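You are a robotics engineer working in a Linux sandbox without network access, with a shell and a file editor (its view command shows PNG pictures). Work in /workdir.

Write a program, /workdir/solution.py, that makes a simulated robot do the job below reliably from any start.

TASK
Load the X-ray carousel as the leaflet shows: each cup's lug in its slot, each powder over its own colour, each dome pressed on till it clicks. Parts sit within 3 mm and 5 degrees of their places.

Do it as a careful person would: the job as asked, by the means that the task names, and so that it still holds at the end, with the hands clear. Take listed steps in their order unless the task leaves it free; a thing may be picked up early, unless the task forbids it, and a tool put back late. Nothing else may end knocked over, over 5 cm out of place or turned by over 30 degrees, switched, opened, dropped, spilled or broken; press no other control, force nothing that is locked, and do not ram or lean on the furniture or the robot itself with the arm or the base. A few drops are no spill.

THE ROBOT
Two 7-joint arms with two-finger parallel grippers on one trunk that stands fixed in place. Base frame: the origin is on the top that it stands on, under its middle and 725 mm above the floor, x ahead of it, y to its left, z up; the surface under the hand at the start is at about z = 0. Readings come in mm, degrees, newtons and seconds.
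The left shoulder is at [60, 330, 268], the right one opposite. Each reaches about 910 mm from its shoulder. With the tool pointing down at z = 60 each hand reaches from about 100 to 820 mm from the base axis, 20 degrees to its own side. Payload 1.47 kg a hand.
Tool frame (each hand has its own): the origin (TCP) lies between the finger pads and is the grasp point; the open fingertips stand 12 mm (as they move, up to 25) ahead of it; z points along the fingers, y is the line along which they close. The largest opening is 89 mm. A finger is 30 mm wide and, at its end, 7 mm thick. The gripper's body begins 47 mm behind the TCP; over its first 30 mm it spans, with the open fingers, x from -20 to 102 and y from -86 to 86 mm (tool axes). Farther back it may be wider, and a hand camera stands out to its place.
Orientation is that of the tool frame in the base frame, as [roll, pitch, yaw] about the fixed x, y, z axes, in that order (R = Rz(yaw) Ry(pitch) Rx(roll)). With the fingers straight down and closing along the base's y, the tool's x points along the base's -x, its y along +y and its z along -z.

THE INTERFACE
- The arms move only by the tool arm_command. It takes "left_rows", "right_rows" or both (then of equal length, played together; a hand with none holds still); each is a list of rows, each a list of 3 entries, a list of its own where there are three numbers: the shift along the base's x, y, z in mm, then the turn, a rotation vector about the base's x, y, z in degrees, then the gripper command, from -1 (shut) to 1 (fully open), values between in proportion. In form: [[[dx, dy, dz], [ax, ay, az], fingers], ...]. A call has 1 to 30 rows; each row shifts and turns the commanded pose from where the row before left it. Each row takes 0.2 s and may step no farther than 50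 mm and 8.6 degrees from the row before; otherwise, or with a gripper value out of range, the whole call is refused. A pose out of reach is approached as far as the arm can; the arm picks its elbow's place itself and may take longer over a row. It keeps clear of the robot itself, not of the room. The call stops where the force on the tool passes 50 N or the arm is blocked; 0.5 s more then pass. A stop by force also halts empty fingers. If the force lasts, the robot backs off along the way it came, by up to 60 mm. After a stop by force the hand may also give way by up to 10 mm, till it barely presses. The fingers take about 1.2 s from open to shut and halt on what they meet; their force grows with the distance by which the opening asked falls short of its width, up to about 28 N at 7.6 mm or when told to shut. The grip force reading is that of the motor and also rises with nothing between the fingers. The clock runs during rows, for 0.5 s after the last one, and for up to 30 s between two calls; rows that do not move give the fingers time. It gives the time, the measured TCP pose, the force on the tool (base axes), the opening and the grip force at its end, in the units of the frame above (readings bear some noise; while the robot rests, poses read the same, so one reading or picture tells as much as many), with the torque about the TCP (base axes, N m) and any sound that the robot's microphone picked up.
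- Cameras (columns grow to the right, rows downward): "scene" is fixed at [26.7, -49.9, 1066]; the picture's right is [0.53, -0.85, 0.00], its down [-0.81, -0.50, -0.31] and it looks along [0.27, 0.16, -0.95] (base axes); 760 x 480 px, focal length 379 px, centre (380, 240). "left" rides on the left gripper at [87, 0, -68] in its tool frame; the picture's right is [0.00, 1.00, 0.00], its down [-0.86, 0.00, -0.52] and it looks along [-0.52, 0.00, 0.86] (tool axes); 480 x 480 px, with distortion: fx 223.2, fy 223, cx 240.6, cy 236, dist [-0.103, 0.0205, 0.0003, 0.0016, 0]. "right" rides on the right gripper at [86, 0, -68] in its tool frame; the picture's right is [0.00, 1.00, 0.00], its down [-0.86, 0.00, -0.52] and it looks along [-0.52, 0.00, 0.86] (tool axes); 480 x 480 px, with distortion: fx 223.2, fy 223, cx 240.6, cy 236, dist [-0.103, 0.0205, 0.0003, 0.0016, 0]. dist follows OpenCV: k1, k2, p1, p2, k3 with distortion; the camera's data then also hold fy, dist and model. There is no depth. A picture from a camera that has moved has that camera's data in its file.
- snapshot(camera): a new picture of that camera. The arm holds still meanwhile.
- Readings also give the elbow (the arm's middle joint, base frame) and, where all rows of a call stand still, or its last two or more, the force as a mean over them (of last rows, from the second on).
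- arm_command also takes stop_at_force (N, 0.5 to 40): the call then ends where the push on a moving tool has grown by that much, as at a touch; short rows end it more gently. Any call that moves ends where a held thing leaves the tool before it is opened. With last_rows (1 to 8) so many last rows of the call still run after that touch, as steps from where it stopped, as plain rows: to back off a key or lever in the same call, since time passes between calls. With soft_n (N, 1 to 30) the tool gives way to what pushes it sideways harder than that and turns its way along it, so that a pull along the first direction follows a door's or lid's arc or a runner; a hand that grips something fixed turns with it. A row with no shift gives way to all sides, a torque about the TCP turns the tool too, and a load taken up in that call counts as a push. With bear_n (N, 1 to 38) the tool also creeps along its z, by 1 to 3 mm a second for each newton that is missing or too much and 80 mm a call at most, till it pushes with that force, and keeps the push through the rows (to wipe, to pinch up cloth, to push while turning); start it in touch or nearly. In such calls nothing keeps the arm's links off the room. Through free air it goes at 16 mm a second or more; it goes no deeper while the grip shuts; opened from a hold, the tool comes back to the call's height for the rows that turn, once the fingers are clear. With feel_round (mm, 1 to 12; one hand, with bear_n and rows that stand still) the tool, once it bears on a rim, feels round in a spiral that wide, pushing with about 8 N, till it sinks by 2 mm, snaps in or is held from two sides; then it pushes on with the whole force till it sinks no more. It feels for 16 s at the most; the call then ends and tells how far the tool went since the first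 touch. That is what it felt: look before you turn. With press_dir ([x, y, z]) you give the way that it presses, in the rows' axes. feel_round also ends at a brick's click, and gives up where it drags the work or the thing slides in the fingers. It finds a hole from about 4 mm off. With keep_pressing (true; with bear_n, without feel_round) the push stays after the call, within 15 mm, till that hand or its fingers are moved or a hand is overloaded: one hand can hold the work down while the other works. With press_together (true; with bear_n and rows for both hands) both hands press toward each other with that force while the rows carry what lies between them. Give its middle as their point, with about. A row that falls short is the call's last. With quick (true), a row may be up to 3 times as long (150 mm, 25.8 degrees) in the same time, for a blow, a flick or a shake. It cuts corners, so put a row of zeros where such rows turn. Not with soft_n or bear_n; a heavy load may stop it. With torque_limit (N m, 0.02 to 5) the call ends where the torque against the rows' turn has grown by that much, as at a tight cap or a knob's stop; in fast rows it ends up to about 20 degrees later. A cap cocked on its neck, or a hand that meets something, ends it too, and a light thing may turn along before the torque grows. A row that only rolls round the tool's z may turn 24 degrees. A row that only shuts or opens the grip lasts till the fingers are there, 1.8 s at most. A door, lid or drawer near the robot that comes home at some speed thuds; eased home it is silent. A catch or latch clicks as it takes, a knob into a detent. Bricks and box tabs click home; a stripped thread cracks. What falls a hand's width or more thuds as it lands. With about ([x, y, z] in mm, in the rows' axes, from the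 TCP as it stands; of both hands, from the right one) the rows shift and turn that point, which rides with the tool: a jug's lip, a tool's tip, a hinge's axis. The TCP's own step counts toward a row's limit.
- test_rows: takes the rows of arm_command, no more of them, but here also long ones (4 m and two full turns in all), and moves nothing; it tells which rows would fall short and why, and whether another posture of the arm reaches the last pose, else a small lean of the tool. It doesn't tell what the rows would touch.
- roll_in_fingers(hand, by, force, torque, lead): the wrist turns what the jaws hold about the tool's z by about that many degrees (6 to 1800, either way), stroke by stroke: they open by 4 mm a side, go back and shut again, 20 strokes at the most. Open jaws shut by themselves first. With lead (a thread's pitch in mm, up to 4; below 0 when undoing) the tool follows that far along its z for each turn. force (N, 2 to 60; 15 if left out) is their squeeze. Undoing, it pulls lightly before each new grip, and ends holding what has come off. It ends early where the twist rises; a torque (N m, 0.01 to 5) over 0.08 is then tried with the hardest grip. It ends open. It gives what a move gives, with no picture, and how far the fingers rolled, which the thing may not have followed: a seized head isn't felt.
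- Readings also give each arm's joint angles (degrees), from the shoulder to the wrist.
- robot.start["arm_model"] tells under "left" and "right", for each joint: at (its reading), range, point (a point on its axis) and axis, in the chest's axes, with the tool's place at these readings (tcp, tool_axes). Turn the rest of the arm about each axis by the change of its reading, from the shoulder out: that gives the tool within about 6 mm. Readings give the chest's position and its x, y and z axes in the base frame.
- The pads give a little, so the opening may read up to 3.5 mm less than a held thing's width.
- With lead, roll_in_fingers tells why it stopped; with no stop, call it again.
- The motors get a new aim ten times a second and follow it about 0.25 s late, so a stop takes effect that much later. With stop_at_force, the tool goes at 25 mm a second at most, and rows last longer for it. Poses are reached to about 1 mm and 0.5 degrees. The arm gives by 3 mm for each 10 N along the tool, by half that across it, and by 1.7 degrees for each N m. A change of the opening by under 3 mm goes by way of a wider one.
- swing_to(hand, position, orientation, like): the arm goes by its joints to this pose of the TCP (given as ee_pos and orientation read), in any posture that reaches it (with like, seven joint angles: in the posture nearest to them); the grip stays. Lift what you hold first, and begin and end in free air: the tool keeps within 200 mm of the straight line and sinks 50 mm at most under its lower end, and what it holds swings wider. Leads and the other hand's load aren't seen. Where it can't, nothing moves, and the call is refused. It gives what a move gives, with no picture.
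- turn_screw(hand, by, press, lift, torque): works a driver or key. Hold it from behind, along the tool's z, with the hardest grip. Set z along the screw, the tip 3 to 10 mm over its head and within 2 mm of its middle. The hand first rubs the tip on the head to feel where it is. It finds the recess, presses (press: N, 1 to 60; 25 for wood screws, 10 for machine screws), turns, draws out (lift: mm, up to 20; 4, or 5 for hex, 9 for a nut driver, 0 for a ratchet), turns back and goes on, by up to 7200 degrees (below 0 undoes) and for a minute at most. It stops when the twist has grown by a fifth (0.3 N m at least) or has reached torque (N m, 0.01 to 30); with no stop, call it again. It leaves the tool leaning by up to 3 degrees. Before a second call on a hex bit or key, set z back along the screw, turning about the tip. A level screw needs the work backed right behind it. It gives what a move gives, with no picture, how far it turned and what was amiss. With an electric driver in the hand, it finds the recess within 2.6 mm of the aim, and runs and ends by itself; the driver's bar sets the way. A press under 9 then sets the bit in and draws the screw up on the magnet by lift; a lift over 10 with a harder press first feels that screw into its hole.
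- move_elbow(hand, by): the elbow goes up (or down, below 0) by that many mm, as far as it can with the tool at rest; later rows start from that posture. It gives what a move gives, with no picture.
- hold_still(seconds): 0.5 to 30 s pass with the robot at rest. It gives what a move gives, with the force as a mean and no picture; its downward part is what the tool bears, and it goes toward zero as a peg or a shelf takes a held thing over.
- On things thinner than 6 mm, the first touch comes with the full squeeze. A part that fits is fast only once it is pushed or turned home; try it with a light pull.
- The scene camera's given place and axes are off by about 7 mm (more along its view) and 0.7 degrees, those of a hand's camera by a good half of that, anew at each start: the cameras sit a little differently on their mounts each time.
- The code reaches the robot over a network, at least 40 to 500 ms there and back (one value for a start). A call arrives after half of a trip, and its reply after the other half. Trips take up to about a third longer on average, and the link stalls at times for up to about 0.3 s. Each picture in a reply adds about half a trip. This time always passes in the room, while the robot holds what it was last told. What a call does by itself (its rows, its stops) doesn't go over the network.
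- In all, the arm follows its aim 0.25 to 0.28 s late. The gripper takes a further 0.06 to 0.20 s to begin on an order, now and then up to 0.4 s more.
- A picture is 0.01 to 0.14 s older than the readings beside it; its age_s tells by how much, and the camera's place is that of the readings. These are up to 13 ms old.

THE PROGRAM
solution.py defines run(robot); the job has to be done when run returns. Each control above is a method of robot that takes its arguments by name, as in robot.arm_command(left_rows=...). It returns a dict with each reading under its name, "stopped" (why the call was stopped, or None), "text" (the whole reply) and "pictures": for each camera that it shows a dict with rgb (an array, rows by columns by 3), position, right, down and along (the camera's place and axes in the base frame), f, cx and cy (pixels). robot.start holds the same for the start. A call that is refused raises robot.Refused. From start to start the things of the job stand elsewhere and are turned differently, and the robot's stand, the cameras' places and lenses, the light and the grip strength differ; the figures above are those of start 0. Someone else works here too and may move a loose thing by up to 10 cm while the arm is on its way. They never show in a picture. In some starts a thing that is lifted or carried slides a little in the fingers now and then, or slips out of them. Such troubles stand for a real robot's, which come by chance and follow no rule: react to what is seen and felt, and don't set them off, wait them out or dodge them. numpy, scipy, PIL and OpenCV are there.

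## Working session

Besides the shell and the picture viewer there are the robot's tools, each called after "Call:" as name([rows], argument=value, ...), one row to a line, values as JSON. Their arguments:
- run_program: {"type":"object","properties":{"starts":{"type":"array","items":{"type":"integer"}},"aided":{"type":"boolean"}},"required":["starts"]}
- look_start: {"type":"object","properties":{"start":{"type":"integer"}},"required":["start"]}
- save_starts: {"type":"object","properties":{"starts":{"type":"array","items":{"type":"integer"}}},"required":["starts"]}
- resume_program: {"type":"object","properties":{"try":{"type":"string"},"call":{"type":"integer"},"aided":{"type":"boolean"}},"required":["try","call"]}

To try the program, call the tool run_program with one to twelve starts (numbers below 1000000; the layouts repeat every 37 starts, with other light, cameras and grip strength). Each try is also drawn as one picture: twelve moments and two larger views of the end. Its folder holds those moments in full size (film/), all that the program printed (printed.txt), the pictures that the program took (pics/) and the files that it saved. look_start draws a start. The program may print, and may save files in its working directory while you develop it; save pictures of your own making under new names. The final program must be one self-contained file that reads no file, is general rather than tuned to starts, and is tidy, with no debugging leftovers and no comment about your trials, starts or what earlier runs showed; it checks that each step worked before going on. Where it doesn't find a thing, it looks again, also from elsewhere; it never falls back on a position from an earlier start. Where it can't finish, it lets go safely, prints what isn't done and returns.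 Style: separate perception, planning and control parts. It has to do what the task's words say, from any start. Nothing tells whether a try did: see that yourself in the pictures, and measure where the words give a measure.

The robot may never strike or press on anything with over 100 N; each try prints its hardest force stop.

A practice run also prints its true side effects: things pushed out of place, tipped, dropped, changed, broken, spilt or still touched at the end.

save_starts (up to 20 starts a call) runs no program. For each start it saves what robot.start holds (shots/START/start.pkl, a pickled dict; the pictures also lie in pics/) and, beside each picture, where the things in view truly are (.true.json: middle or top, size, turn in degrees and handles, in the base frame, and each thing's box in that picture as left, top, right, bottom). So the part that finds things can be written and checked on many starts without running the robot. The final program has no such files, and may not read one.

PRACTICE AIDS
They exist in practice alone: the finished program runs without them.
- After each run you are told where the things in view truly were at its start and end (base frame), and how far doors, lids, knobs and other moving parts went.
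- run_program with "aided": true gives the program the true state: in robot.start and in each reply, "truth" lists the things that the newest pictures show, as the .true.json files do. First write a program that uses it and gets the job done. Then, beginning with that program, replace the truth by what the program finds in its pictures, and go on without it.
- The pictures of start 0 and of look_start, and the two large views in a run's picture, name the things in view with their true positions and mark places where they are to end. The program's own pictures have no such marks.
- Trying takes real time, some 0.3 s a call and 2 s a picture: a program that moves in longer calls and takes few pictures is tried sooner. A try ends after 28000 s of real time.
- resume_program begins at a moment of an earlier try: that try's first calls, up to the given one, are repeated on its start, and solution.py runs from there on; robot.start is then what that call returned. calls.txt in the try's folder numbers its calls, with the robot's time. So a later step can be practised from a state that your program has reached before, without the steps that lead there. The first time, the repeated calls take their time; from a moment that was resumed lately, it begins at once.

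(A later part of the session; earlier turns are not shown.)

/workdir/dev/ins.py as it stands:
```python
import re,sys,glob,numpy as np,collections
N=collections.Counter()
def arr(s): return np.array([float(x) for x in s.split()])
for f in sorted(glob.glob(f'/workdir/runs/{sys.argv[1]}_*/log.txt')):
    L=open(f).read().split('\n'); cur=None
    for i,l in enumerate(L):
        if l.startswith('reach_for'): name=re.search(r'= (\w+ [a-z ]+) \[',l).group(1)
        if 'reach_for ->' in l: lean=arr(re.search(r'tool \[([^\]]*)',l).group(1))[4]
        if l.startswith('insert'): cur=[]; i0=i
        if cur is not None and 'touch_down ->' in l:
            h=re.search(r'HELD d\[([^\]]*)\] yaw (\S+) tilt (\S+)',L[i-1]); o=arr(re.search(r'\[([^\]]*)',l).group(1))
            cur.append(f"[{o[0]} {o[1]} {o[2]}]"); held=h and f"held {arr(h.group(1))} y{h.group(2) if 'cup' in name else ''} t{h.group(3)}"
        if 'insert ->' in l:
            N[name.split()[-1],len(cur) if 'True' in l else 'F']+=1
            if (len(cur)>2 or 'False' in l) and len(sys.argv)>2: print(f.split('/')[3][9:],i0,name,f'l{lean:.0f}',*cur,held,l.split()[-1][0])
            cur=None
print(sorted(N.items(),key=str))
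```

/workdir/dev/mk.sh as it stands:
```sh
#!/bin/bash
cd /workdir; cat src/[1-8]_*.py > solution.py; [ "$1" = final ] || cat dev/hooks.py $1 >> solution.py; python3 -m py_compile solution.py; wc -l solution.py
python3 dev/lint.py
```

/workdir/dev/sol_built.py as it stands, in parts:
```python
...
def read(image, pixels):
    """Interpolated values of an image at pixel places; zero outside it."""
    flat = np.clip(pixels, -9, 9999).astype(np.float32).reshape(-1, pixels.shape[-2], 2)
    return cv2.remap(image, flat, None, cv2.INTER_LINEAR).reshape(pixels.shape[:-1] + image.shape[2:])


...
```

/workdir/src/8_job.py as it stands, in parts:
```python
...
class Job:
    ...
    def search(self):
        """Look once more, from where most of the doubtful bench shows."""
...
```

```bash
cd /workdir; grep -n "did not get hold" -B12 -A10 runs/032_start313/log.txt | cut -c1-250; echo; grep -n "no free way" -B16 -A3 runs/032_start317/log.txt | cut -c1-220; python3 dev/ins.py 032 v | cut -c1-200
```

```text
36-reach_for =========== left cup [320.7 376.9   0. ] yaw -81.8 tilt 0.0 real 77 | d[320,447]e17s9 d[368,278]e17s9 yp[323,-136]e8s7 gp[422,-164]e15s7 c[194,342]e1s8L c[321,377]e2s7L d[380,-304]e18s9 d[-1,-213]e30s9 rp[184,-401]e31s7 bp[272,-244]e22s6
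37-calibrate left
38-  calibrate -> [ 85.1   0.5 -68.9] [196.1  65.8   0. ] yaw -166.0 tilt 0.0
39-   #33 t67.0 arm_c l n21  [320.9 378.2 111.4] [-179.9   -0.1  -61.6] F [ 0.  -0.7  0.9] gap 57.6 J [ 29 -41 -44 165 -35  53 -46]   
40-   #34 t68.3 move_ l n0  [321.1 377.9 112.4] [-180.     0.   -61.6] F [ 0.  -0.2  0.4] gap 57.6 J [  8 -33 -20 166 -15  46 -61]   
41-   #35 snap 7 left
42-   #37 t71.4 arm_c l n4  [321.6 376.9 111.9] [-180.     0.   -73.4] F [0.1 0.3 0.2] gap 57.6 J [ 10 -33 -23 166 -17  47 -71]   
43-   #38 t72.5 move_ l n0  [321.5 376.9 111.8] [-180.     0.   -73.4] F [0.4 0.5 0.4] gap 57.6 J [  0 -32 -11 166  -8  46 -77]   
44-  reach_for -> blue cost 18 [321.6 377.1   0. ] yaw -83.4 tilt 0.0 tool [265.8  10.2  31.3 -83.6  -0. ] | TRUE sample cup err [0.1 0.1 0. ] yaw -83.0 tilt 0
45-   #39 t74.2 arm_c l n5  [322.3 376.8  61. ] [-180.     0.   -73.4] F [ 0.6 -0.2  0.8] gap 57.6 J [  0 -21 -12 169  -8  31 -78]   
46-   #40 t76.4 arm_c l n8 {'stop_at_force': 6} [321.2 376.7  31.1] [-180.     0.   -73.4] F [-0.3 -0.7 -0.6] gap 57.6 J [  1 -13 -13 170  -8  22 -78]   
47-   #41 t78.5 arm_c l n2  [321.3 376.7  31.2] [-180.     0.   -73.4] F [-0.3 -0.3 -0.3] gap 0.2 J [  1 -13 -13 170  -8  22 -78]   
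48:SETBACK in pick the left hand did not get hold of the cup
49-recover left
50-   #42 t80.1 arm_c l n2  [321.3 376.7  31.2] [-180.     0.   -73.4] F [0.5 0.2 0.6] gap 44.6 J [  1 -13 -13 170  -8  22 -78]   
51-   #43 t81.9 arm_c l n6  [320.8 376.6 105.5] [-180.     0.   -73.4] F [-0.1  0.   0. ] gap 44.6 J [  0 -31 -12 167  -9  44 -77]   
52-   #44 t83.8 arm_c l n2  [320.9 376.6 105.4] [-180.     0.   -73.4] F [ 0.1 -0.2  0.3] gap 88.8 J [  0 -31 -12 167  -9  44 -77]   
53-   #45 snap 8 left
54-reach_for =========== left cup [413.8 364.6   0. ] yaw -86.3 tilt 0.0 real 100 | d[325,447]e2s9 d[372,278]e1s9 yp[323,-136]e8s7 gp[422,-164]e15s7 c[194,342]e1s8L d[380,-304]e18s9 d[-1,-213]e30s9 rp[184,-401]e31s7 bp[272,-244]e22s6 c[138,-125]e15s6
55-calibrate left
56-  calibrate -> [ 85.1   0.5 -68.9] [196.1  65.8   0. ] yaw -166.0 tilt 0.0
57-   #47 t87.6 arm_c l n5  [414.3 364.4 110.7] [179.8   0.1 -75.9] F [-0.2  0.1 -0.1] gap 57.8 J [  6 -11 -12 150  -3  41 -79]   
58-   #48 snap 9 left

64-   #53 t92.6 arm_c l n6  [188.4  72.4 105.3] [-179.9    0.   156.2] F [-0.1 -0.2 -1.5] gap 54.0 J [  50  -25   15  163   10   42 -147]   
65-   #54 snap 10 left
66-reach_for =========== left cup [ 74.5 140.2   0. ] yaw 177.6 tilt 0.0 real 115 | d[204,471]e18s9 rp[370,57]e13s9 c[362,472]e17s5L d[259,201]e1s9 d[302,-303]e5s9 d[226,-275]e2s9 yp[287,-184]e17s8 gp[229,-360]e21s7 bp[6
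67-calibrate left
68-  calibrate -> [ 87.4   5.2 -63.6] [225.6  35.5   0. ] yaw -44.1 tilt 0.0
69-   #56 t95.8 arm_c l n6  [ 88.4 133.5 112.6] [179.9 -11.9 157.5] F [ 0.4  0.4 -0.5] gap 57.7 J [  61  -44   13  171   20   62 -144]   
70-   #57 snap 11 left
71-   #59 t98.2 arm_c l n4  [ 88.8 133.6 112.3] [179.9 -12.  148.8] F [-0.4 -0.3 -0.1] gap 57.7 J [  63  -42   12  170   18   62 -150]   
72-  reach_for -> red cost 63 [ 75.6 141.9   0. ] yaw 178.7 tilt 0.0 tool [ 188.1  -85.5   33.9 -125.8  -12. ] | TRUE sample cup err [0.6 0.  0. ] yaw 179.0 tilt 0
73-   #60 t99.7 arm_c l n5  [ 80.7 139.7  62.8] [179.9 -12.  148.8] F [ 0.1  0.2 -0.1] gap 57.7 J [  65  -34   14  175   22   49 -151]   
74-   #61 t101.9 arm_c l n8 {'stop_at_force': 6} [ 75.5 142.8  33.9] [179.9 -12.  148.8] F [0.3 0.1 0.4] gap 57.7 J [  68  -26   15  177   25   39 -152]   
75-   #62 t103.5 arm_c l n2  [ 75.5 142.7  34. ] [179.9 -12.  148.8] F [0.6 0.1 1.1] gap 43.0 J [  68  -26   15  177   25   39 -152]   
76-   #63 snap 12 left
77-  pick -> [-6.37, -0.0, 33.41] pitch 12.0 spin -32.0
78-   #64 t105.2 arm_c l n5  [ 83.5 136.8  81.3] [179.9 -12.  148.8] F [ 0.4 -0.6 -0.6] gap 43.0 J [  63  -38   14  174   21   54 -151]   HELD d[-0.9  0.4 -0.9] yaw -1 tilt 0
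79-   #65 TEST left hand would fall short: row 16 (row 16: the arm would meet the other arm; short by 12.0 mm and 4.0 degrees; another posture of the arm reaches the last pose)
80:SETBACK in travel the left hand has no free way
81-recover left
82-rest left
83-   #67 t108.6 arm_c l n9  [131.8 -13.3  81.9] [-179.7  -12.  -178.9] F [ 0.8 -0.4 -0.2] gap 43.0 J [  54   -5   19  149   21   41 -122]   HELD d[-0.3  0.6 -0.1] yaw -1 tilt 0
299 103 left cup l-24 [-0.1 0.5 6.7] [-0.7 -0.0 5.9] [-0.2 -0.1 4.6] [-0.4 0.2 4.4] [0.5 -0.9 3.3] held [ 1.3  1.1 -0.2] y-22 t10 F
313 141 left cup l-0 [-0.5 -0.6 5.5] [0.5 0.1 4.8] [-0.0 0.4 0.7] held [-0.5 -0.4 -0.3] y1 t2 T
320 312 left dome l-0 [-0.1 -0.9 4.8] [0.5 1.3 5.6] [0.2 -0.6 4.2] [-0.0 0.5 4.7] [-0.8 0.5 -0.0] held [-0.6 -0.2  0.5] y t0 T
322 405 right dome l18 [0.4 -0.7 4.5] [-0.2 0.8 4.9] [1.0 0.5 0.1] held [-0.7  0.3  0.8] y t0 T
[(('cup', 'F'), 1), (('cup', 1), 46), (('cup', 2), 1), (('cup', 3), 1), (('dome', 1), 42), (('dome', 2), 4), (('dome', 3), 1), (('dome', 5), 1), (('powder', 1), 47), (('powder', 2), 1)]
```

```bash
cd /workdir; dev/mk.sh final; cp solution.py dev/final_v2.py; grep -nE "truth|open\(|pickle|_log|import os|import time|sleep|TODO|start [0-9]|trial|layout|\brun[s]? [0-9]" solution.py; grep -n "print(" solution.py; python3 -m pyflakes solution.py 2>/dev/null; cat dev/lint.py | head -20; md5sum solution.py
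```

```text
2165 solution.py
long lines: []
2129:                print(f"Setback: {setback}.")
2160:        print(f"Stopping: {setback}.")
2165:        print(f"Not done: {', '.join(undone)}." if undone else "The carousel is loaded.")
import ast,builtins,dis,glob,types,re
src=''.join(open(f).read() for f in sorted(glob.glob('/workdir/src/[1-8]_*.py')))
import sys; m=types.ModuleType('m'); sys.modules['m']=m; code=compile(src,'s','exec'); exec(code,m.__dict__); g=m.__dict__
def walk(c):
    yield c
    for k in c.co_consts:
        if isinstance(k,types.CodeType): yield from walk(k)
for c in walk(code):
    for i in dis.get_instructions(c):
        if i.opname=='LOAD_GLOBAL' and i.argval not in g and not hasattr(builtins,i.argval): print('UNDEFINED',c.co_name,i.argval)
tree=ast.parse(src)
names=[n.id for n in ast.walk(tree) if isinstance(n,ast.Name) and isinstance(n.ctx,ast.Load)]+[n.attr for n in ast.walk(tree) if isinstance(n,ast.Attribute)]
for k in g:
    if not k.startswith('__') and k not in names and k!='run': print('UNUSED',k)
defs={}
for cls in [n for n in tree.body if isinstance(n,ast.ClassDef)]:
    d=defs[cls.name]=set(dir(g[cls.name]))|set(getattr(g[cls.name],'__annotations__',{}))|{n.attr for n in ast.walk(cls) if isinstance(n,ast.Attribute) and isinstance(n.ctx,ast.Store)}
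    for f in cls.body:
        if isinstance(f,ast.FunctionDef) and not f.name.startswith('__') and f.name not in names: print('UNUSED',cls.name,f.name)
    for n in ast.walk(cls):
5e59ec73869a12fa84662d6fd8826586  solution.py
```

Call:
run_program(starts=[333,340,342,344,345,347,356,358,361,362,364,369])

```text
start 333: the program ran to its end; ended at 462 s after 269 calls; force stops 0; side effects: none; picture: runs/033_start333/film.png
truly, at the start (base frame, mm): sample carousel middle [272.0, 173.0, 19.0], turned -142.0 degrees; sample cup middle [133.0, 424.0, 11.0], turned 86.0 degrees; blue powder sample middle [320.0, -86.0, 7.0], turned -103.0 degrees; sample cup middle [358.0, 371.0, 11.0], turned -8.0 degrees; red powder sample middle [454.0, -151.0, 7.0], turned 129.0 degrees; sample cup middle [452.0, 374.0, 11.0], turned 93.0 degrees; green powder sample middle [216.0, -209.0, 7.0], turned 126.0 degrees; sample cup middle [240.0, 402.0, 11.0], turned -17.0 degrees; yellow powder sample middle [265.0, 329.0, 7.0], turned 9.0 degrees; sample dome middle [578.0, 531.0, 12.0], turned 172.0 degrees; sample dome middle [380.0, 588.0, 12.0], turned 174.0 degrees; sample dome middle [170.0, 0.0, 12.0], turned 20.0 degrees; sample dome middle [427.0, 4.0, 12.0], turned 27.0 degrees; leaflet middle [618.0, 120.0, 133.0], turned -94.0 degrees
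truly, at the end (base frame, mm): sample carousel middle [272.0, 173.0, 19.0], turned -142.0 degrees; sample cup middle [216.0, 180.0, 23.0], turned 174.0 degrees; blue powder sample middle [325.0, 166.0, 36.0], turned -89.0 degrees; sample cup middle [329.0, 165.0, 23.0], turned -6.0 degrees; red powder sample middle [266.0, 119.0, 36.0], turned 130.0 degrees; sample cup middle [279.0, 230.0, 23.0], turned 84.0 degrees; green powder sample middle [220.0, 180.0, 36.0], turned 111.0 degrees; sample cup middle [265.0, 116.0, 23.0], turned -97.0 degrees; yellow powder sample middle [279.0, 226.0, 36.0], turned 12.0 degrees; sample dome middle [220.0, 180.0, 40.0], turned 155.0 degrees; sample dome middle [279.0, 226.0, 40.0], turned 157.0 degrees; sample dome middle [266.0, 120.0, 40.0], turned 13.0 degrees; sample dome middle [325.0, 166.0, 40.0], turned 31.0 degrees
Setback: the left hand did not get hold of the cup.
The carousel is loaded.

start 340: the program ran to its end; ended at 468 s after 248 calls; force stops 0; side effects: none; picture: runs/033_start340/film.png
truly, at the start (base frame, mm): sample carousel middle [368.0, -162.0, 19.0], turned -143.0 degrees; sample cup middle [486.0, -306.0, 11.0], turned -135.0 degrees; blue powder sample middle [633.0, -213.0, 7.0], turned 151.0 degrees; sample cup middle [218.0, -250.0, 11.0], turned -14.0 degrees; red powder sample middle [619.0, -395.0, 7.0], turned -79.0 degrees; sample cup middle [251.0, -34.0, 11.0], turned 15.0 degrees; green powder sample middle [223.0, -341.0, 7.0], turned -63.0 degrees; sample cup middle [129.0, -91.0, 11.0], turned 8.0 degrees; yellow powder sample middle [489.0, -572.0, 7.0], turned 127.0 degrees; sample dome middle [37.0, 102.0, 12.0], turned 94.0 degrees; sample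 dome middle [170.0, -6.0, 12.0], turned 108.0 degrees; sample dome middle [438.0, -385.0, 12.0], turned 84.0 degrees; sample dome middle [676.0, -462.0, 12.0], turned 60.0 degrees; leaflet middle [508.0, 85.0, 133.0], turned -47.0 degrees
truly, at the end (base frame, mm): sample carousel middle [368.0, -162.0, 19.0], turned -143.0 degrees; sample cup middle [360.0, -218.0, 23.0], turned -97.0 degrees; blue powder sample middle [421.0, -170.0, 36.0], turned 143.0 degrees; sample cup middle [311.0, -155.0, 23.0], turned 172.0 degrees; red powder sample middle [360.0, -215.0, 36.0], turned -88.0 degrees; sample cup middle [376.0, -107.0, 23.0], turned 83.0 degrees; green powder sample middle [315.0, -155.0, 36.0], turned -61.0 degrees; sample cup middle [424.0, -171.0, 23.0], turned -7.0 degrees; yellow powder sample middle [375.0, -110.0, 36.0], turned 128.0 degrees; sample dome middle [375.0, -110.0, 40.0], turned 85.0 degrees; sample dome middle [315.0, -155.0, 40.0], turned 110.0 degrees; sample dome middle [360.0, -215.0, 40.0], turned 96.0 degrees; sample dome middle [420.0, -170.0, 40.0], turned 61.0 degrees; leaflet middle [508.0, 85.0, 133.0], turned -47.0 degrees; box of nitrile gloves middle [297.0, 410.0, 33.0], turned -41.0 degrees
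The carousel is loaded.

start 342: the program ran to its end; ended at 439 s after 295 calls; force stops 0; side effects: none; picture: runs/033_start342/film.png
truly, at the start (base frame, mm): sample carousel middle [285.0, -201.0, 19.0], turned 130.0 degrees; sample cup middle [436.0, -108.0, 11.0], turned 122.0 degrees; blue powder sample middle [450.0, -250.0, 7.0], turned 90.0 degrees; sample cup middle [270.0, 44.0, 11.0], turned -39.0 degrees; red powder sample middle [715.0, -493.0, 7.0], turned 7.0 degrees; sample cup middle [46.0, -217.0, 11.0], turned 179.0 degrees; green powder sample middle [584.0, -487.0, 7.0], turned 76.0 degrees; sample cup middle [208.0, -63.0, 11.0], turned -76.0 degrees; yellow powder sample middle [449.0, -548.0, 7.0], turned -52.0 degrees; sample dome middle [154.0, 121.0, 12.0], turned -52.0 degrees; sample dome middle [103.0, 217.0, 12.0], turned 159.0 degrees; sample dome middle [331.0, -403.0, 12.0], turned 161.0 degrees; sample dome middle [518.0, -340.0, 12.0], turned -122.0 degrees; leaflet middle [616.0, -27.0, 133.0], turned -46.0 degrees
truly, at the end (base frame, mm): sample carousel middle [285.0, -201.0, 19.0], turned 130.0 degrees; sample cup middle [290.0, -145.0, 23.0], turned 86.0 degrees; blue powder sample middle [281.0, -254.0, 36.0], turned 85.0 degrees; sample cup middle [281.0, -258.0, 23.0], turned -94.0 degrees; red powder sample middle [232.0, -196.0, 36.0], turned 12.0 degrees; sample cup middle [228.0, -196.0, 23.0], turned 176.0 degrees; green powder sample middle [289.0, -148.0, 36.0], turned 80.0 degrees; sample cup middle [342.0, -206.0, 23.0], turned -4.0 degrees; yellow powder sample middle [338.0, -206.0, 36.0], turned -56.0 degrees; sample dome middle [289.0, -148.0, 40.0], turned -57.0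 degrees; sample dome middle [232.0, -196.0, 40.0], turned -147.0 degrees; sample dome middle [281.0, -254.0, 40.0], turned 164.0 degrees; sample dome middle [338.0, -205.0, 40.0], turned -128.0 degrees; box of nitrile gloves middle [297.0, 410.0, 33.0], turned -41.0 degrees; leaflet middle [616.0, -27.0, 133.0], turned -46.0 degrees
Setback: the left hand has no free way.
The carousel is loaded.

start 344: the program ran to its end; ended at 646 s after 355 calls; force stops 0; side effects: none; picture: runs/033_start344/film.png
truly, at the start (base frame, mm): sample carousel middle [232.0, 122.0, 19.0], turned 4.0 degrees; sample cup middle [69.0, 213.0, 11.0], turned -175.0 degrees; blue powder sample middle [372.0, 157.0, 7.0], turned 70.0 degrees; sample cup middle [339.0, 360.0, 11.0], turned 84.0 degrees; red powder sample middle [371.0, 75.0, 7.0], turned 147.0 degrees; sample cup middle [244.0, 328.0, 11.0], turned -132.0 degrees; green powder sample middle [203.0, -162.0, 7.0], turned 81.0 degrees; yellow powder sample middle [194.0, -79.0, 7.0], turned 129.0 degrees; sample dome middle [430.0, 478.0, 12.0], turned -173.0 degrees; sample dome middle [351.0, 627.0, 12.0], turned 104.0 degrees; sample dome middle [147.0, -239.0, 12.0], turned -127.0 degrees; sample dome middle [323.0, -296.0, 12.0], turned -130.0 degrees; leaflet middle [573.0, 53.0, 133.0], turned -99.0 degrees; box of nitrile gloves middle [650.0, 630.0, 33.0], turned -86.0 degrees
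truly, at the end (base frame, mm): sample carousel middle [232.0, 123.0, 19.0], turned 3.0 degrees; sample cup middle [190.0, 161.0, 23.0], turned 137.0 degrees; blue powder sample middle [192.0, 158.0, 36.0], turned 67.0 degrees; sample cup middle [269.0, 165.0, 23.0], turned 47.0 degrees; red powder sample middle [267.0, 162.0, 36.0], turned 145.0 degrees; sample cup middle [194.0, 81.0, 23.0], turned -131.0 degrees; green powder sample middle [272.0, 87.0, 36.0], turned 102.0 degrees; sample cup middle [274.0, 85.0, 23.0], turned -42.0 degrees; yellow powder sample middle [196.0, 84.0, 36.0], turned 128.0 degrees; sample dome middle [267.0, 162.0, 40.0], turned 175.0 degrees; sample dome middle [271.0, 87.0, 40.0], turned 103.0 degrees; sample dome middle [192.0, 158.0, 40.0], turned -169.0 degrees; sample dome middle [196.0, 84.0, 40.0], turned -72.0 degrees
Setback: the left hand did not get hold of the cup.
Setback: stopped in row 1 (left hand): the held thing left the tool.
The carousel is loaded.

start 345: the program ran to its end; ended at 420 s after 246 calls; force stops 0; side effects: none; picture: runs/033_start345/film.png
truly, at the start (base frame, mm): sample carousel middle [389.0, -179.0, 19.0], turned -53.0 degrees; sample cup middle [325.0, 67.0, 11.0], turned 107.0 degrees; blue powder sample middle [594.0, -431.0, 7.0], turned 11.0 degrees; sample cup middle [215.0, -67.0, 11.0], turned -159.0 degrees; red powder sample middle [571.0, -286.0, 7.0], turned 105.0 degrees; sample cup middle [260.0, -360.0, 11.0], turned -103.0 degrees; green powder sample middle [242.0, -441.0, 7.0], turned -161.0 degrees; sample cup middle [53.0, 178.0, 11.0], turned 57.0 degrees; yellow powder sample middle [416.0, -428.0, 7.0], turned 63.0 degrees; sample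 dome middle [173.0, -179.0, 12.0], turned -130.0 degrees; sample dome middle [108.0, -48.0, 12.0], turned -19.0 degrees; sample dome middle [460.0, -329.0, 12.0], turned -148.0 degrees; sample dome middle [625.0, -600.0, 12.0], turned -178.0 degrees; leaflet middle [631.0, -21.0, 133.0], turned -43.0 degrees
truly, at the end (base frame, mm): sample carousel middle [389.0, -179.0, 19.0], turned -53.0 degrees; sample cup middle [397.0, -122.0, 23.0], turned 81.0 degrees; blue powder sample middle [396.0, -125.0, 36.0], turned 22.0 degrees; sample cup middle [333.0, -171.0, 23.0], turned 173.0 degrees; red powder sample middle [442.0, -185.0, 36.0], turned 107.0 degrees; sample cup middle [382.0, -235.0, 23.0], turned -97.0 degrees; green powder sample middle [382.0, -231.0, 36.0], turned -159.0 degrees; sample cup middle [445.0, -186.0, 23.0], turned -8.0 degrees; yellow powder sample middle [337.0, -171.0, 36.0], turned 65.0 degrees; sample dome middle [337.0, -172.0, 40.0], turned -138.0 degrees; sample dome middle [396.0, -126.0, 40.0], turned -36.0 degrees; sample dome middle [442.0, -185.0, 40.0], turned -146.0 degrees; sample dome middle [382.0, -232.0, 40.0], turned -165.0 degrees; box of nitrile gloves middle [297.0, 410.0, 33.0], turned -41.0 degrees; leaflet middle [631.0, -21.0, 133.0], turned -43.0 degrees
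The carousel is loaded.

start 347: the program ran to its end; ended at 572 s after 301 calls; force stops 0; side effects: none; picture: runs/033_start347/film.png
truly, at the start (base frame, mm): sample carousel middle [239.0, 121.0, 19.0], turned -129.0 degrees; sample cup middle [439.0, 342.0, 11.0], turned 143.0 degrees; blue powder sample middle [410.0, 111.0, 7.0], turned -143.0 degrees; sample cup middle [348.0, 350.0, 11.0], turned -36.0 degrees; red powder sample middle [153.0, -50.0, 7.0], turned 24.0 degrees; sample cup middle [240.0, 298.0, 11.0], turned 117.0 degrees; green powder sample middle [317.0, -69.0, 7.0], turned 1.0 degrees; sample cup middle [403.0, 502.0, 11.0], turned 170.0 degrees; yellow powder sample middle [467.0, -183.0, 7.0], turned -176.0 degrees; sample dome middle [192.0, 530.0, 12.0], turned 47.0 degrees; sample dome middle [306.0, 502.0, 12.0], turned 64.0 degrees; sample dome middle [294.0, -322.0, 12.0], turned 167.0 degrees; sample dome middle [83.0, -214.0, 12.0], turned 151.0 degrees; leaflet middle [605.0, 185.0, 133.0], turned -89.0 degrees; box of nitrile gloves middle [700.0, 580.0, 33.0], turned -86.0 degrees
truly, at the end (base frame, mm): sample carousel middle [239.0, 121.0, 19.0], turned -129.0 degrees; sample cup middle [233.0, 178.0, 23.0], turned 96.0 degrees; blue powder sample middle [292.0, 126.0, 36.0], turned -138.0 degrees; sample cup middle [295.0, 126.0, 23.0], turned 7.0 degrees; red powder sample middle [245.0, 69.0, 36.0], turned 18.0 degrees; sample cup middle [182.0, 115.0, 23.0], turned -173.0 degrees; green powder sample middle [186.0, 116.0, 36.0], turned 7.0 degrees; sample cup middle [245.0, 65.0, 23.0], turned -85.0 degrees; yellow powder sample middle [234.0, 175.0, 36.0], turned -171.0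 degrees; sample dome middle [234.0, 174.0, 40.0], turned 43.0 degrees; sample dome middle [291.0, 126.0, 40.0], turned 60.0 degrees; sample dome middle [186.0, 116.0, 40.0], turned -147.0 degrees; sample dome middle [245.0, 69.0, 40.0], turned 91.0 degrees
Setback: stopped in row 6 (right hand): the held thing left the tool.
Setback: the right hand has no free way.
Setback: a dome is not where it was seen.
The carousel is loaded.

start 356: the program ran to its end; ended at 543 s after 360 calls; force stops 0; side effects: none; picture: runs/033_start356/film.png
truly, at the start (base frame, mm): sample carousel middle [225.0, -147.0, 19.0], turned -99.0 degrees; sample cup middle [117.0, 31.0, 11.0], turned 168.0 degrees; blue powder sample middle [238.0, -10.0, 7.0], turned 144.0 degrees; sample cup middle [396.0, -116.0, 11.0], turned -33.0 degrees; sample cup middle [171.0, 135.0, 11.0], turned -153.0 degrees; green powder sample middle [317.0, -404.0, 7.0], turned 76.0 degrees; sample cup middle [211.0, 276.0, 11.0], turned 37.0 degrees; yellow powder sample middle [362.0, 32.0, 7.0], turned -168.0 degrees; sample dome middle [280.0, 399.0, 12.0], turned -102.0 degrees; sample dome middle [321.0, 230.0, 12.0], turned 52.0 degrees; sample dome middle [477.0, -493.0, 12.0], turned -137.0 degrees; sample dome middle [330.0, -308.0, 12.0], turned -171.0 degrees; leaflet middle [627.0, -65.0, 133.0], turned -99.0 degrees
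truly, at the end (base frame, mm): sample carousel middle [226.0, -147.0, 19.0], turned -99.0 degrees; sample cup middle [259.0, -193.0, 23.0], turned -54.0 degrees; blue powder sample middle [268.0, -116.0, 36.0], turned 151.0 degrees; sample cup middle [272.0, -113.0, 23.0], turned 36.0 degrees; red powder sample middle [257.0, -190.0, 36.0], turned -106.0 degrees; sample cup middle [192.0, -101.0, 23.0], turned 126.0 degrees; green powder sample middle [183.0, -178.0, 36.0], turned 83.0 degrees; sample cup middle [180.0, -181.0, 23.0], turned -145.0 degrees; yellow powder sample middle [194.0, -105.0, 36.0], turned -175.0 degrees; sample dome middle [183.0, -179.0, 40.0], turned 168.0 degrees; sample dome middle [257.0, -190.0, 40.0], turned 48.0 degrees; sample dome middle [194.0, -104.0, 40.0], turned -151.0 degrees; sample dome middle [269.0, -116.0, 40.0], turned -165.0 degrees
Setback: stopped in row 5 (left hand): the held thing left the tool.
Setback: stopped in row 9 (left hand): the held thing left the tool.
Setback: stopped in row 11 (left hand): the held thing left the tool.
Setback: the dome no longer sits well in the fingers.
The carousel is loaded.

start 358: the program ran to its end; ended at 362 s after 233 calls; force stops 0; side effects: none; picture: runs/033_start358/film.png
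truly, at the start (base frame, mm): sample carousel middle [315.0, 200.0, 19.0], turned -90.0 degrees; sample cup middle [336.0, 619.0, 11.0], turned 104.0 degrees; blue powder sample middle [442.0, 278.0, 7.0], turned -82.0 degrees; sample cup middle [346.0, 372.0, 11.0], turned -47.0 degrees; red powder sample middle [463.0, 165.0, 7.0], turned -123.0 degrees; sample cup middle [462.0, 621.0, 11.0], turned -61.0 degrees; green powder sample middle [400.0, 71.0, 7.0], turned 65.0 degrees; sample cup middle [93.0, 485.0, 11.0], turned -172.0 degrees; yellow powder sample middle [277.0, 73.0, 7.0], turned -170.0 degrees; sample dome middle [455.0, 451.0, 12.0], turned -96.0 degrees; sample dome middle [153.0, 412.0, 12.0], turned 82.0 degrees; sample dome middle [168.0, 20.0, 12.0], turned 126.0 degrees; sample dome middle [136.0, 240.0, 12.0], turned -49.0 degrees; leaflet middle [626.0, 126.0, 133.0], turned -97.0 degrees
truly, at the end (base frame, mm): sample carousel middle [315.0, 200.0, 19.0], turned -90.0 degrees; sample cup middle [355.0, 239.0, 23.0], turned 45.0 degrees; blue powder sample middle [353.0, 237.0, 36.0], turned -87.0 degrees; sample cup middle [355.0, 159.0, 23.0], turned -45.0 degrees; red powder sample middle [352.0, 161.0, 36.0], turned -129.0 degrees; sample cup middle [275.0, 160.0, 23.0], turned -135.0 degrees; green powder sample middle [277.0, 162.0, 36.0], turned 59.0 degrees; sample cup middle [275.0, 240.0, 23.0], turned 135.0 degrees; yellow powder sample middle [278.0, 238.0, 36.0], turned -174.0 degrees; sample dome middle [352.0, 237.0, 40.0], turned -101.0 degrees; sample dome middle [352.0, 161.0, 40.0], turned 56.0 degrees; sample dome middle [277.0, 163.0, 40.0], turned 141.0 degrees; sample dome middle [278.0, 238.0, 40.0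], turned -45.0 degrees
The carousel is loaded.

start 361: the program ran to its end; ended at 650 s after 410 calls; force stops 0; side effects: none; picture: runs/033_start361/film.png
truly, at the start (base frame, mm): sample carousel middle [258.0, -57.0, 19.0], turned -164.0 degrees; sample cup middle [201.0, 195.0, 11.0], turned 36.0 degrees; blue powder sample middle [403.0, -268.0, 7.0], turned -39.0 degrees; sample cup middle [467.0, 43.0, 11.0], turned 169.0 degrees; red powder sample middle [301.0, -240.0, 7.0], turned -169.0 degrees; sample cup middle [232.0, 436.0, 11.0], turned 93.0 degrees; green powder sample middle [400.0, -371.0, 7.0], turned -120.0 degrees; sample cup middle [419.0, 388.0, 11.0], turned 161.0 degrees; yellow powder sample middle [270.0, 103.0, 7.0], turned 0.0 degrees; sample dome middle [314.0, 476.0, 12.0], turned 14.0 degrees; sample dome middle [422.0, 118.0, 12.0], turned 36.0 degrees; sample dome middle [465.0, -170.0, 12.0], turned 7.0 degrees; sample dome middle [276.0, -390.0, 12.0], turned 30.0 degrees; leaflet middle [635.0, 4.0, 133.0], turned -94.0 degrees
truly, at the end (base frame, mm): sample carousel middle [258.0, -57.0, 19.0], turned -164.0 degrees; sample cup middle [285.0, -8.0, 23.0], turned 61.0 degrees; blue powder sample middle [305.0, -83.0, 36.0], turned -37.0 degrees; sample cup middle [208.0, -30.0, 23.0], turned 151.0 degrees; red powder sample middle [300.0, -224.0, 24.0], turned -163.0 degrees; sample cup middle [298.0, -227.0, 11.0], turned -116.0 degrees; green powder sample middle [211.0, -32.0, 36.0], turned -100.0 degrees; sample cup middle [308.0, -85.0, 23.0], turned -29.0 degrees; yellow powder sample middle [284.0, -11.0, 36.0], turned 0.0 degrees; sample dome middle [211.0, -32.0, 40.0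], turned -6.0 degrees; sample dome middle [284.0, -11.0, 40.0], turned 37.0 degrees; sample dome middle [304.0, -83.0, 40.0], turned -15.0 degrees; sample dome middle [300.0, -224.0, 30.0], turned 46.0 degrees
Setback: the dome no longer sits well in the fingers.
Stopping: not every dome could be put in its place.
Not done: the dome at red.

start 362: the program ran to its end; ended at 416 s after 249 calls; force stops 0; side effects: none; picture: runs/033_start362/film.png
truly, at the start (base frame, mm): sample carousel middle [300.0, 170.0, 19.0], turned -2.0 degrees; sample cup middle [342.0, 439.0, 11.0], turned 82.0 degrees; blue powder sample middle [373.0, -139.0, 7.0], turned 34.0 degrees; sample cup middle [395.0, 515.0, 11.0], turned 146.0 degrees; red powder sample middle [307.0, -3.0, 7.0], turned 51.0 degrees; sample cup middle [225.0, 334.0, 11.0], turned -166.0 degrees; green powder sample middle [308.0, -236.0, 7.0], turned 40.0 degrees; sample cup middle [385.0, 348.0, 11.0], turned 115.0 degrees; yellow powder sample middle [127.0, 249.0, 7.0], turned 104.0 degrees; sample dome middle [233.0, 433.0, 12.0], turned -99.0 degrees; sample dome middle [226.0, 506.0, 12.0], turned 79.0 degrees; sample dome middle [243.0, -123.0, 12.0], turned -126.0 degrees; sample dome middle [439.0, -176.0, 12.0], turned 174.0 degrees; leaflet middle [564.0, 133.0, 133.0], turned -95.0 degrees
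truly, at the end (base frame, mm): sample carousel middle [269.0, 116.0, 19.0], turned 1.0 degrees; sample cup middle [309.0, 157.0, 23.0], turned 45.0 degrees; blue powder sample middle [232.0, 153.0, 36.0], turned 30.0 degrees; sample cup middle [229.0, 156.0, 23.0], turned 136.0 degrees; red powder sample middle [307.0, 154.0, 36.0], turned 57.0 degrees; sample cup middle [230.0, 75.0, 23.0], turned -135.0 degrees; green powder sample middle [307.0, 79.0, 36.0], turned 46.0 degrees; sample cup middle [310.0, 76.0, 23.0], turned -45.0 degrees; yellow powder sample middle [232.0, 78.0, 36.0], turned 100.0 degrees; sample dome middle [306.0, 154.0, 40.0], turned -103.0 degrees; sample dome middle [231.0, 153.0, 40.0], turned 75.0 degrees; sample dome middle [307.0, 79.0, 40.0], turned -131.0 degrees; sample dome middle [233.0, 78.0, 40.0], turned -171.0 degrees
Setback: the views of the carousel do not agree.
Setback: a yellow powder is not where it was seen.
The carousel is loaded.

start 364: the program ran to its end; ended at 563 s after 290 calls; force stops 0; side effects: none; picture: runs/033_start364/film.png
truly, at the start (base frame, mm): sample carousel middle [360.0, -104.0, 19.0], turned 5.0 degrees; sample cup middle [105.0, -17.0, 11.0], turned 7.0 degrees; blue powder sample middle [373.0, -267.0, 7.0], turned 19.0 degrees; sample cup middle [196.0, -97.0, 11.0], turned 153.0 degrees; red powder sample middle [247.0, -404.0, 7.0], turned -129.0 degrees; sample cup middle [421.0, 158.0, 11.0], turned -171.0 degrees; green powder sample middle [199.0, -180.0, 7.0], turned 101.0 degrees; sample cup middle [341.0, 203.0, 11.0], turned -143.0 degrees; yellow powder sample middle [373.0, -350.0, 7.0], turned 16.0 degrees; sample dome middle [156.0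, 146.0, 12.0], turned -58.0 degrees; sample dome middle [251.0, 264.0, 12.0], turned -40.0 degrees; sample dome middle [466.0, -475.0, 12.0], turned 80.0 degrees; sample dome middle [146.0, -240.0, 12.0], turned 166.0 degrees; leaflet middle [604.0, -183.0, 133.0], turned -83.0 degrees
truly, at the end (base frame, mm): sample carousel middle [360.0, -104.0, 19.0], turned 6.0 degrees; sample cup middle [396.0, -60.0, 23.0], turned 50.0 degrees; blue powder sample middle [319.0, -70.0, 36.0], turned 1.0 degrees; sample cup middle [404.0, -140.0, 23.0], turned -40.0 degrees; red powder sample middle [394.0, -62.0, 36.0], turned -108.0 degrees; sample cup middle [317.0, -68.0, 23.0], turned 141.0 degrees; green powder sample middle [401.0, -138.0, 36.0], turned 112.0 degrees; sample cup middle [324.0, -148.0, 23.0], turned -128.0 degrees; yellow powder sample middle [327.0, -146.0, 36.0], turned 32.0 degrees; sample dome middle [394.0, -63.0, 40.0], turned -75.0 degrees; sample dome middle [320.0, -70.0, 40.0], turned -49.0 degrees; sample dome middle [401.0, -137.0, 40.0], turned 90.0 degrees; sample dome middle [327.0, -146.0, 40.0], turned 167.0 degrees; box of nitrile gloves middle [700.0, 380.0, 33.0], turned -86.0 degrees
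Setback: stopped in row 7 (right hand): the held thing left the tool.
Setback: stopped in row 6 (right hand): the force on the tool changed by as much as was asked.
The carousel is loaded.

start 369: the program ran to its end; ended at 535 s after 349 calls; force stops 0; side effects: none; picture: runs/033_start369/film.png
truly, at the start (base frame, mm): sample carousel middle [210.0, 94.0, 19.0], turned 0.0 degrees; sample cup middle [279.0, 259.0, 11.0], turned 41.0 degrees; blue powder sample middle [257.0, -96.0, 7.0], turned -8.0 degrees; sample cup middle [280.0, 436.0, 11.0], turned 115.0 degrees; red powder sample middle [92.0, -35.0, 7.0], turned 107.0 degrees; sample cup middle [-21.0, 202.0, 11.0], turned -30.0 degrees; green powder sample middle [376.0, 28.0, 7.0], turned 137.0 degrees; sample cup middle [162.0, 558.0, 11.0], turned 7.0 degrees; yellow powder sample middle [61.0, 72.0, 7.0], turned -151.0 degrees; sample dome middle [279.0, 571.0, 12.0], turned -21.0 degrees; sample dome middle [398.0, 478.0, 12.0], turned -12.0 degrees; sample dome middle [207.0, -186.0, 12.0], turned -163.0 degrees; sample dome middle [435.0, -238.0, 12.0], turned -100.0 degrees; leaflet middle [574.0, 132.0, 133.0], turned -82.0 degrees; box of nitrile gloves middle [650.0, 580.0, 33.0], turned -86.0 degrees
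truly, at the end (base frame, mm): sample carousel middle [210.0, 94.0, 19.0], turned 0.0 degrees; sample cup middle [249.0, 133.0, 23.0], turned 44.0 degrees; blue powder sample middle [173.0, 132.0, 36.0], turned -2.0 degrees; sample cup middle [170.0, 134.0, 23.0], turned 137.0 degrees; red powder sample middle [247.0, 131.0, 36.0], turned 101.0 degrees; sample cup middle [250.0, 54.0, 23.0], turned -44.0 degrees; green powder sample middle [247.0, 57.0, 36.0], turned 142.0 degrees; sample cup middle [169.0, 54.0, 23.0], turned -133.0 degrees; yellow powder sample middle [172.0, 57.0, 36.0], turned -130.0 degrees; sample dome middle [172.0, 132.0, 40.0], turned -29.0 degrees; sample dome middle [247.0, 131.0, 40.0], turned -27.0 degrees; sample dome middle [172.0, 56.0, 40.0], turned -157.0 degrees; sample dome middle [247.0, 57.0, 40.0], turned -96.0 degrees
Setback: the cup does not go into its place.
Setback: the left hand did not get hold of the cup.
The carousel is loaded.
```

View /workdir/runs/033_start361/film.png

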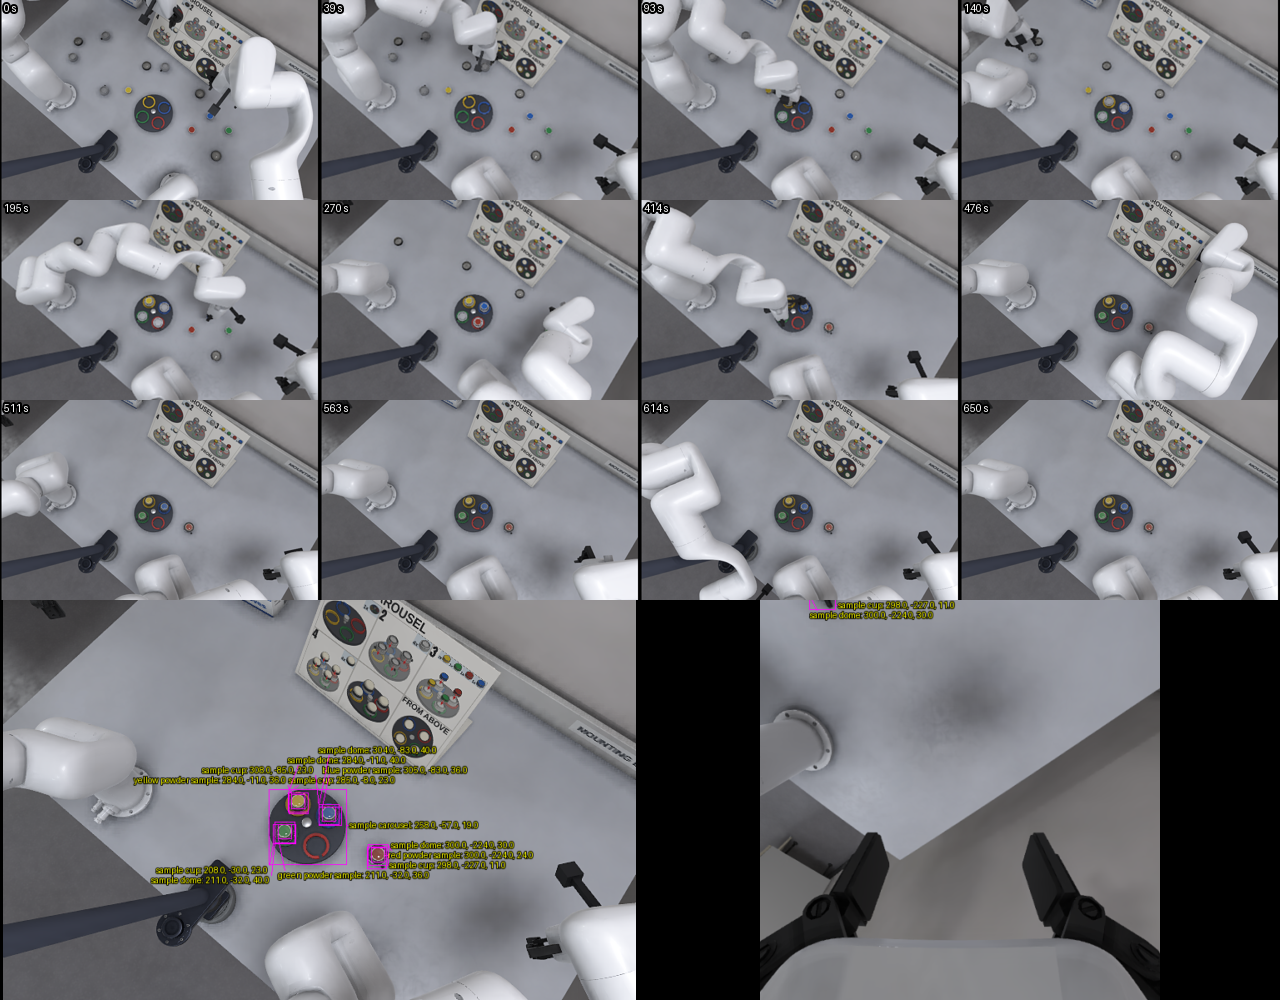

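```bash
cd /workdir; head -5 runs/033_start361/calls.txt; sed -n 215,275p runs/033_start361/calls.txt | cut -c1-160; ls runs/033_start361/pics | grep png | sed -n 50,70p
```

```text
1 7.5 s test_rows
2 10.3 s arm_command
3 11.7 s move_elbow
4 14.3 s arm_command
5 15.3 s move_elbow
215 333.1 s arm_command
216 334.4 s arm_command
217 336.0 s arm_command
218 336.1 s snapshot
219 337.5 s test_rows
220 339.5 s arm_command
221 341.5 s arm_command
222 341.5 s snapshot
223 342.6 s test_rows
224 343.8 s arm_command
225 345.4 s arm_command
226 347.8 s arm_command
227 349.9 s arm_command
228 349.9 s snapshot
229 351.7 s arm_command
230 351.9 s test_rows
231 353.8 s arm_command
232 355.8 s arm_command
233 355.9 s snapshot
234 360.0 s arm_command
235 361.6 s arm_command
236 363.2 s arm_command
237 364.7 s arm_command
238 366.3 s arm_command
239 367.7 s arm_command
240 369.0 s arm_command
241 369.2 s test_rows
242 370.4 s arm_command
243 370.4 s snapshot
244 370.7 s test_rows
245 372.6 s arm_command
246 372.7 s snapshot
247 373.5 s test_rows
248 374.7 s arm_command
249 377.6 s arm_command
250 379.0 s arm_command
251 380.7 s arm_command
252 382.3 s arm_command
253 382.4 s snapshot
254 383.6 s test_rows
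255 385.8 s arm_command
256 386.8 s move_elbow
257 388.8 s arm_command
258 389.9 s move_elbow
259 390.2 s test_rows
260 392.8 s arm_command
261 392.8 s snapshot
262 394.0 s test_rows
263 395.4 s arm_command
264 396.7 s arm_command
265 398.9 s arm_command
266 400.5 s arm_command
267 400.5 s snapshot
268 402.4 s arm_command
269 402.5 s test_rows
270 407.3 s arm_command
271 407.3 s snapshot
272 411.0 s arm_command
273 412.4 s arm_command
274 413.9 s arm_command
275 414.0 s snapshot
258_right.png
264_right.png
270_right.png
280_right.png
284_right.png
291_right.png
300_left.png
306_left.png
310_left.png
315_left.png
319_left.png
320_scene.png
323_left.png
324_scene.png
331_right.png
332_scene.png
336_right.png
337_scene.png
344_right.png
347_right.png
351_right.png
```

```bash
cd /workdir; cat > solution.py <<'E'
import numpy as np
def show(tag, r, robot):
    print(tag, r['right_ee_pos'], r['right_orientation'], 'F', r['right_force'], 'T', r['right_wrist_torque'], 'gap', r['right_finger_gap'], r.get('heard'), r['stopped'])
    t = robot.snapshot(camera='right')['truth']; p = np.array(r['right_ee_pos'][:2])
    print('   ', [(x['name'][-8:], x['centre'], x['yaw'], x['tilt']) for x in t if np.linalg.norm(np.array(x['centre'][:2]) - p) < 30])
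def run(robot):
    show('start', robot.start, robot)
    for f in (8, 16, 26, 34):
        show(f, robot.arm_command(right_rows=[[[0,0,0],[0,0,0],-1]]*5, bear_n=f, press_dir=[0,0,-1]), robot)
E
```

```text
(no output)
```

Call:
resume_program(try="033_start361", call=234, aided=true)

```text
start 361: the program ran to its end; ended at 367 s after 9 calls; force stops 0; side effects: xrd cup2 is still touched; xrd dome3 is still touched; picture: runs/034_start361/film.png
truly, at the start (base frame, mm): sample carousel middle [258.0, -57.0, 19.0], turned -164.0 degrees; sample cup middle [201.0, 195.0, 11.0], turned 36.0 degrees; blue powder sample middle [403.0, -268.0, 7.0], turned -39.0 degrees; sample cup middle [467.0, 43.0, 11.0], turned 169.0 degrees; red powder sample middle [301.0, -240.0, 7.0], turned -169.0 degrees; sample cup middle [232.0, 436.0, 11.0], turned 93.0 degrees; green powder sample middle [400.0, -371.0, 7.0], turned -120.0 degrees; sample cup middle [419.0, 388.0, 11.0], turned 161.0 degrees; yellow powder sample middle [270.0, 103.0, 7.0], turned 0.0 degrees; sample dome middle [314.0, 476.0, 12.0], turned 14.0 degrees; sample dome middle [422.0, 118.0, 12.0], turned 36.0 degrees; sample dome middle [465.0, -170.0, 12.0], turned 7.0 degrees; sample dome middle [276.0, -390.0, 12.0], turned 30.0 degrees; leaflet middle [635.0, 4.0, 133.0], turned -94.0 degrees
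truly, at the end (base frame, mm): sample carousel middle [258.0, -57.0, 19.0], turned -164.0 degrees; sample cup middle [285.0, -8.0, 23.0], turned 61.0 degrees; blue powder sample middle [305.0, -83.0, 36.0], turned -37.0 degrees; sample cup middle [209.0, -30.0, 23.0], turned 151.0 degrees; red powder sample middle [233.0, -103.0, 36.0], turned -167.0 degrees; sample cup middle [231.0, -106.0, 23.0], turned -120.0 degrees; green powder sample middle [212.0, -32.0, 36.0], turned -100.0 degrees; sample cup middle [308.0, -85.0, 23.0], turned -29.0 degrees; yellow powder sample middle [284.0, -11.0, 36.0], turned 0.0 degrees; sample dome middle [314.0, 476.0, 12.0], turned 14.0 degrees; sample dome middle [284.0, -11.0, 40.0], turned 37.0 degrees; sample dome middle [304.0, -83.0, 40.0], turned -15.0 degrees; sample dome middle [234.0, -103.0, 42.0], turned 42.0 degrees; leaflet middle [635.0, 4.0, 133.0], turned -94.0 degrees
start [232.6, -104.3, 51.3] [-179.9, 0.2, 31.3] F [0.0, 0.2, 1.5] T [0.0, 0.01, 0.02] gap 43.3 None stopped in row 16 (right hand): the force on the tool changed by as much as was asked; the commanded pose now lies on the row's line, as far along as the tool got
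    [('r sample', [232.0, -104.0, 36.0], -168.0, 0), ('mple cup', [231.0, -108.0, 23.0], -120.0, 0), ('ple dome', [233.0, -104.0, 44.0], 42.0, 0)]
8 [233.0, -103.8, 50.8] [-180.0, 0.0, 31.3] F [-0.7, -2.5, 8.5] T [0.05, 0.15, 0.0] gap 43.3 None None
    [('r sample', [232.0, -103.0, 36.0], -167.0, 0), ('mple cup', [231.0, -107.0, 23.0], -120.0, 0), ('ple dome', [233.0, -104.0, 43.0], 42.0, 0)]
16 [233.2, -103.7, 50.3] [-179.8, 0.1, 31.4] F [-5.1, -3.3, 16.4] T [0.09, 0.21, -0.02] gap 43.3 None None
    [('r sample', [232.0, -103.0, 36.0], -167.0, 0), ('mple cup', [231.0, -107.0, 23.0], -120.0, 0), ('ple dome', [234.0, -104.0, 43.0], 42.0, 0)]
26 [233.3, -103.4, 49.6] [180.0, 0.1, 31.3] F [-8.3, -5.3, 24.1] T [-0.06, 0.18, -0.03] gap 43.6 None None
    [('r sample', [233.0, -103.0, 36.0], -167.0, 0), ('mple cup', [231.0, -107.0, 23.0], -120.0, 0), ('ple dome', [234.0, -103.0, 42.0], 42.0, 0)]
34 [233.3, -103.0, 49.4] [179.9, 0.1, 31.3] F [-9.5, -8.3, 33.4] T [-0.17, 0.21, -0.09] gap 43.6 None None
    [('r sample', [233.0, -103.0, 36.0], -167.0, 0), ('mple cup', [231.0, -106.0, 23.0], -120.0, 0), ('ple dome', [234.0, -103.0, 42.0], 42.0, 0)]
```

```bash
cd /workdir; ls runs/034_start361/pics; python3 - <<'E'
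import cv2,glob,numpy as np
fs=[f'/workdir/runs/033_start361/pics/{n}' for n in sorted(__import__('os').listdir('/workdir/runs/033_start361/pics')) if n.endswith('png')]
print([f[-13:] for f in fs if 225<=int(f.split('/')[-1][:3])<=270])
E
grep -h "bear_n': \(8\|16\|26\|34\)" runs/03[02]_*/log.txt | grep -v feel | awk '{print}' | python3 -c "
import sys,re,collections
c=collections.Counter()
for l in sys.stdin:
    c[(int(re.search(r\"bear_n': (\d+)\",l).group(1)),'HEARD' in l)]+=1
print(sorted(c.items()))"; grep -h -B3 "bear_n': 16" runs/032_start298/log.txt | cut -c1-250
```

```text
273_right.json
273_right.png
275_right.json
275_right.png
277_right.json
277_right.png
279_right.json
279_right.png
281_right.json
281_right.png
['227_right.png', '231_right.png', '235_right.png', '238_right.png', '245_right.png', '249_right.png', '254_right.png', '258_right.png', '264_right.png', '270_right.png']
[((8, True), 2)]
```

```bash
cd /workdir; grep -h "bear_n': \(8\|16\|26\|34\)" runs/0[12]*/log.txt | grep -v feel | python3 -c "
import sys,re,collections
c=collections.Counter()
for l in sys.stdin:
    c[(int(re.search(r\"bear_n': (\d+)\",l).group(1)),'HEARD' in l)]+=1
print(sorted(c.items()))"; grep -c snapshot runs/033_start361/calls.txt; awk '/snapshot/{n++; if($1>=222&&$1<=253) print $1,n}' runs/033_start361/calls.txt; ls runs/033_start361/pics/*.png | wc -l; ls runs/033_start361/pics/*.png | head -5
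python3 - <<'E'
import re,glob,numpy as np
H=[];F=[]
for f in glob.glob('/workdir/runs/0[23]*/log.txt'):
    L=open(f).read().split('\n')
    for a,b in zip(L,L[1:]):
        if 'touch_down ->' in b and 'HEARD' in a and ('snap' in a.split('HEARD')[1] or 'click' in a.split('HEARD')[1]):
            H.append(float(b.replace(']',' ').split()[-1])); F.append(float(re.search(r' F \[(.*?)\]',a).group(1).split()[-1]))
print(len(H),np.percentile(H,[0,1,5,50,95,99,100]),np.percentile(F,[0,1,5,50,95,99,100]))
E
```

```text
[((8, False), 1), ((8, True), 16), ((16, True), 1)]
99
222 47
228 48
233 49
243 50
246 51
253 52
102
runs/033_start361/pics/000_left.png
runs/033_start361/pics/000_right.png
runs/033_start361/pics/000_scene.png
runs/033_start361/pics/010_left.png
runs/033_start361/pics/015_left.png
231 [-0.3  -0.27 -0.1   0.2   0.6   0.87  0.9 ] [-2.4  -2.   -1.65 -0.7   0.9   1.2   1.5 ]
```

```bash
cd /workdir; python3 - <<'E'
import cv2,glob,numpy as np
fs=sorted(glob.glob('/workdir/runs/033_start361/pics/*.png'))[50:54]; print(fs)
cv2.imwrite('m.png',np.hstack([cv2.resize(cv2.imread(f)[190:370,150:330],(380,380),interpolation=cv2.INTER_CUBIC) for f in fs]))
E
```

```text
['/workdir/runs/033_start361/pics/264_right.png', '/workdir/runs/033_start361/pics/270_right.png', '/workdir/runs/033_start361/pics/280_right.png', '/workdir/runs/033_start361/pics/284_right.png']
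```

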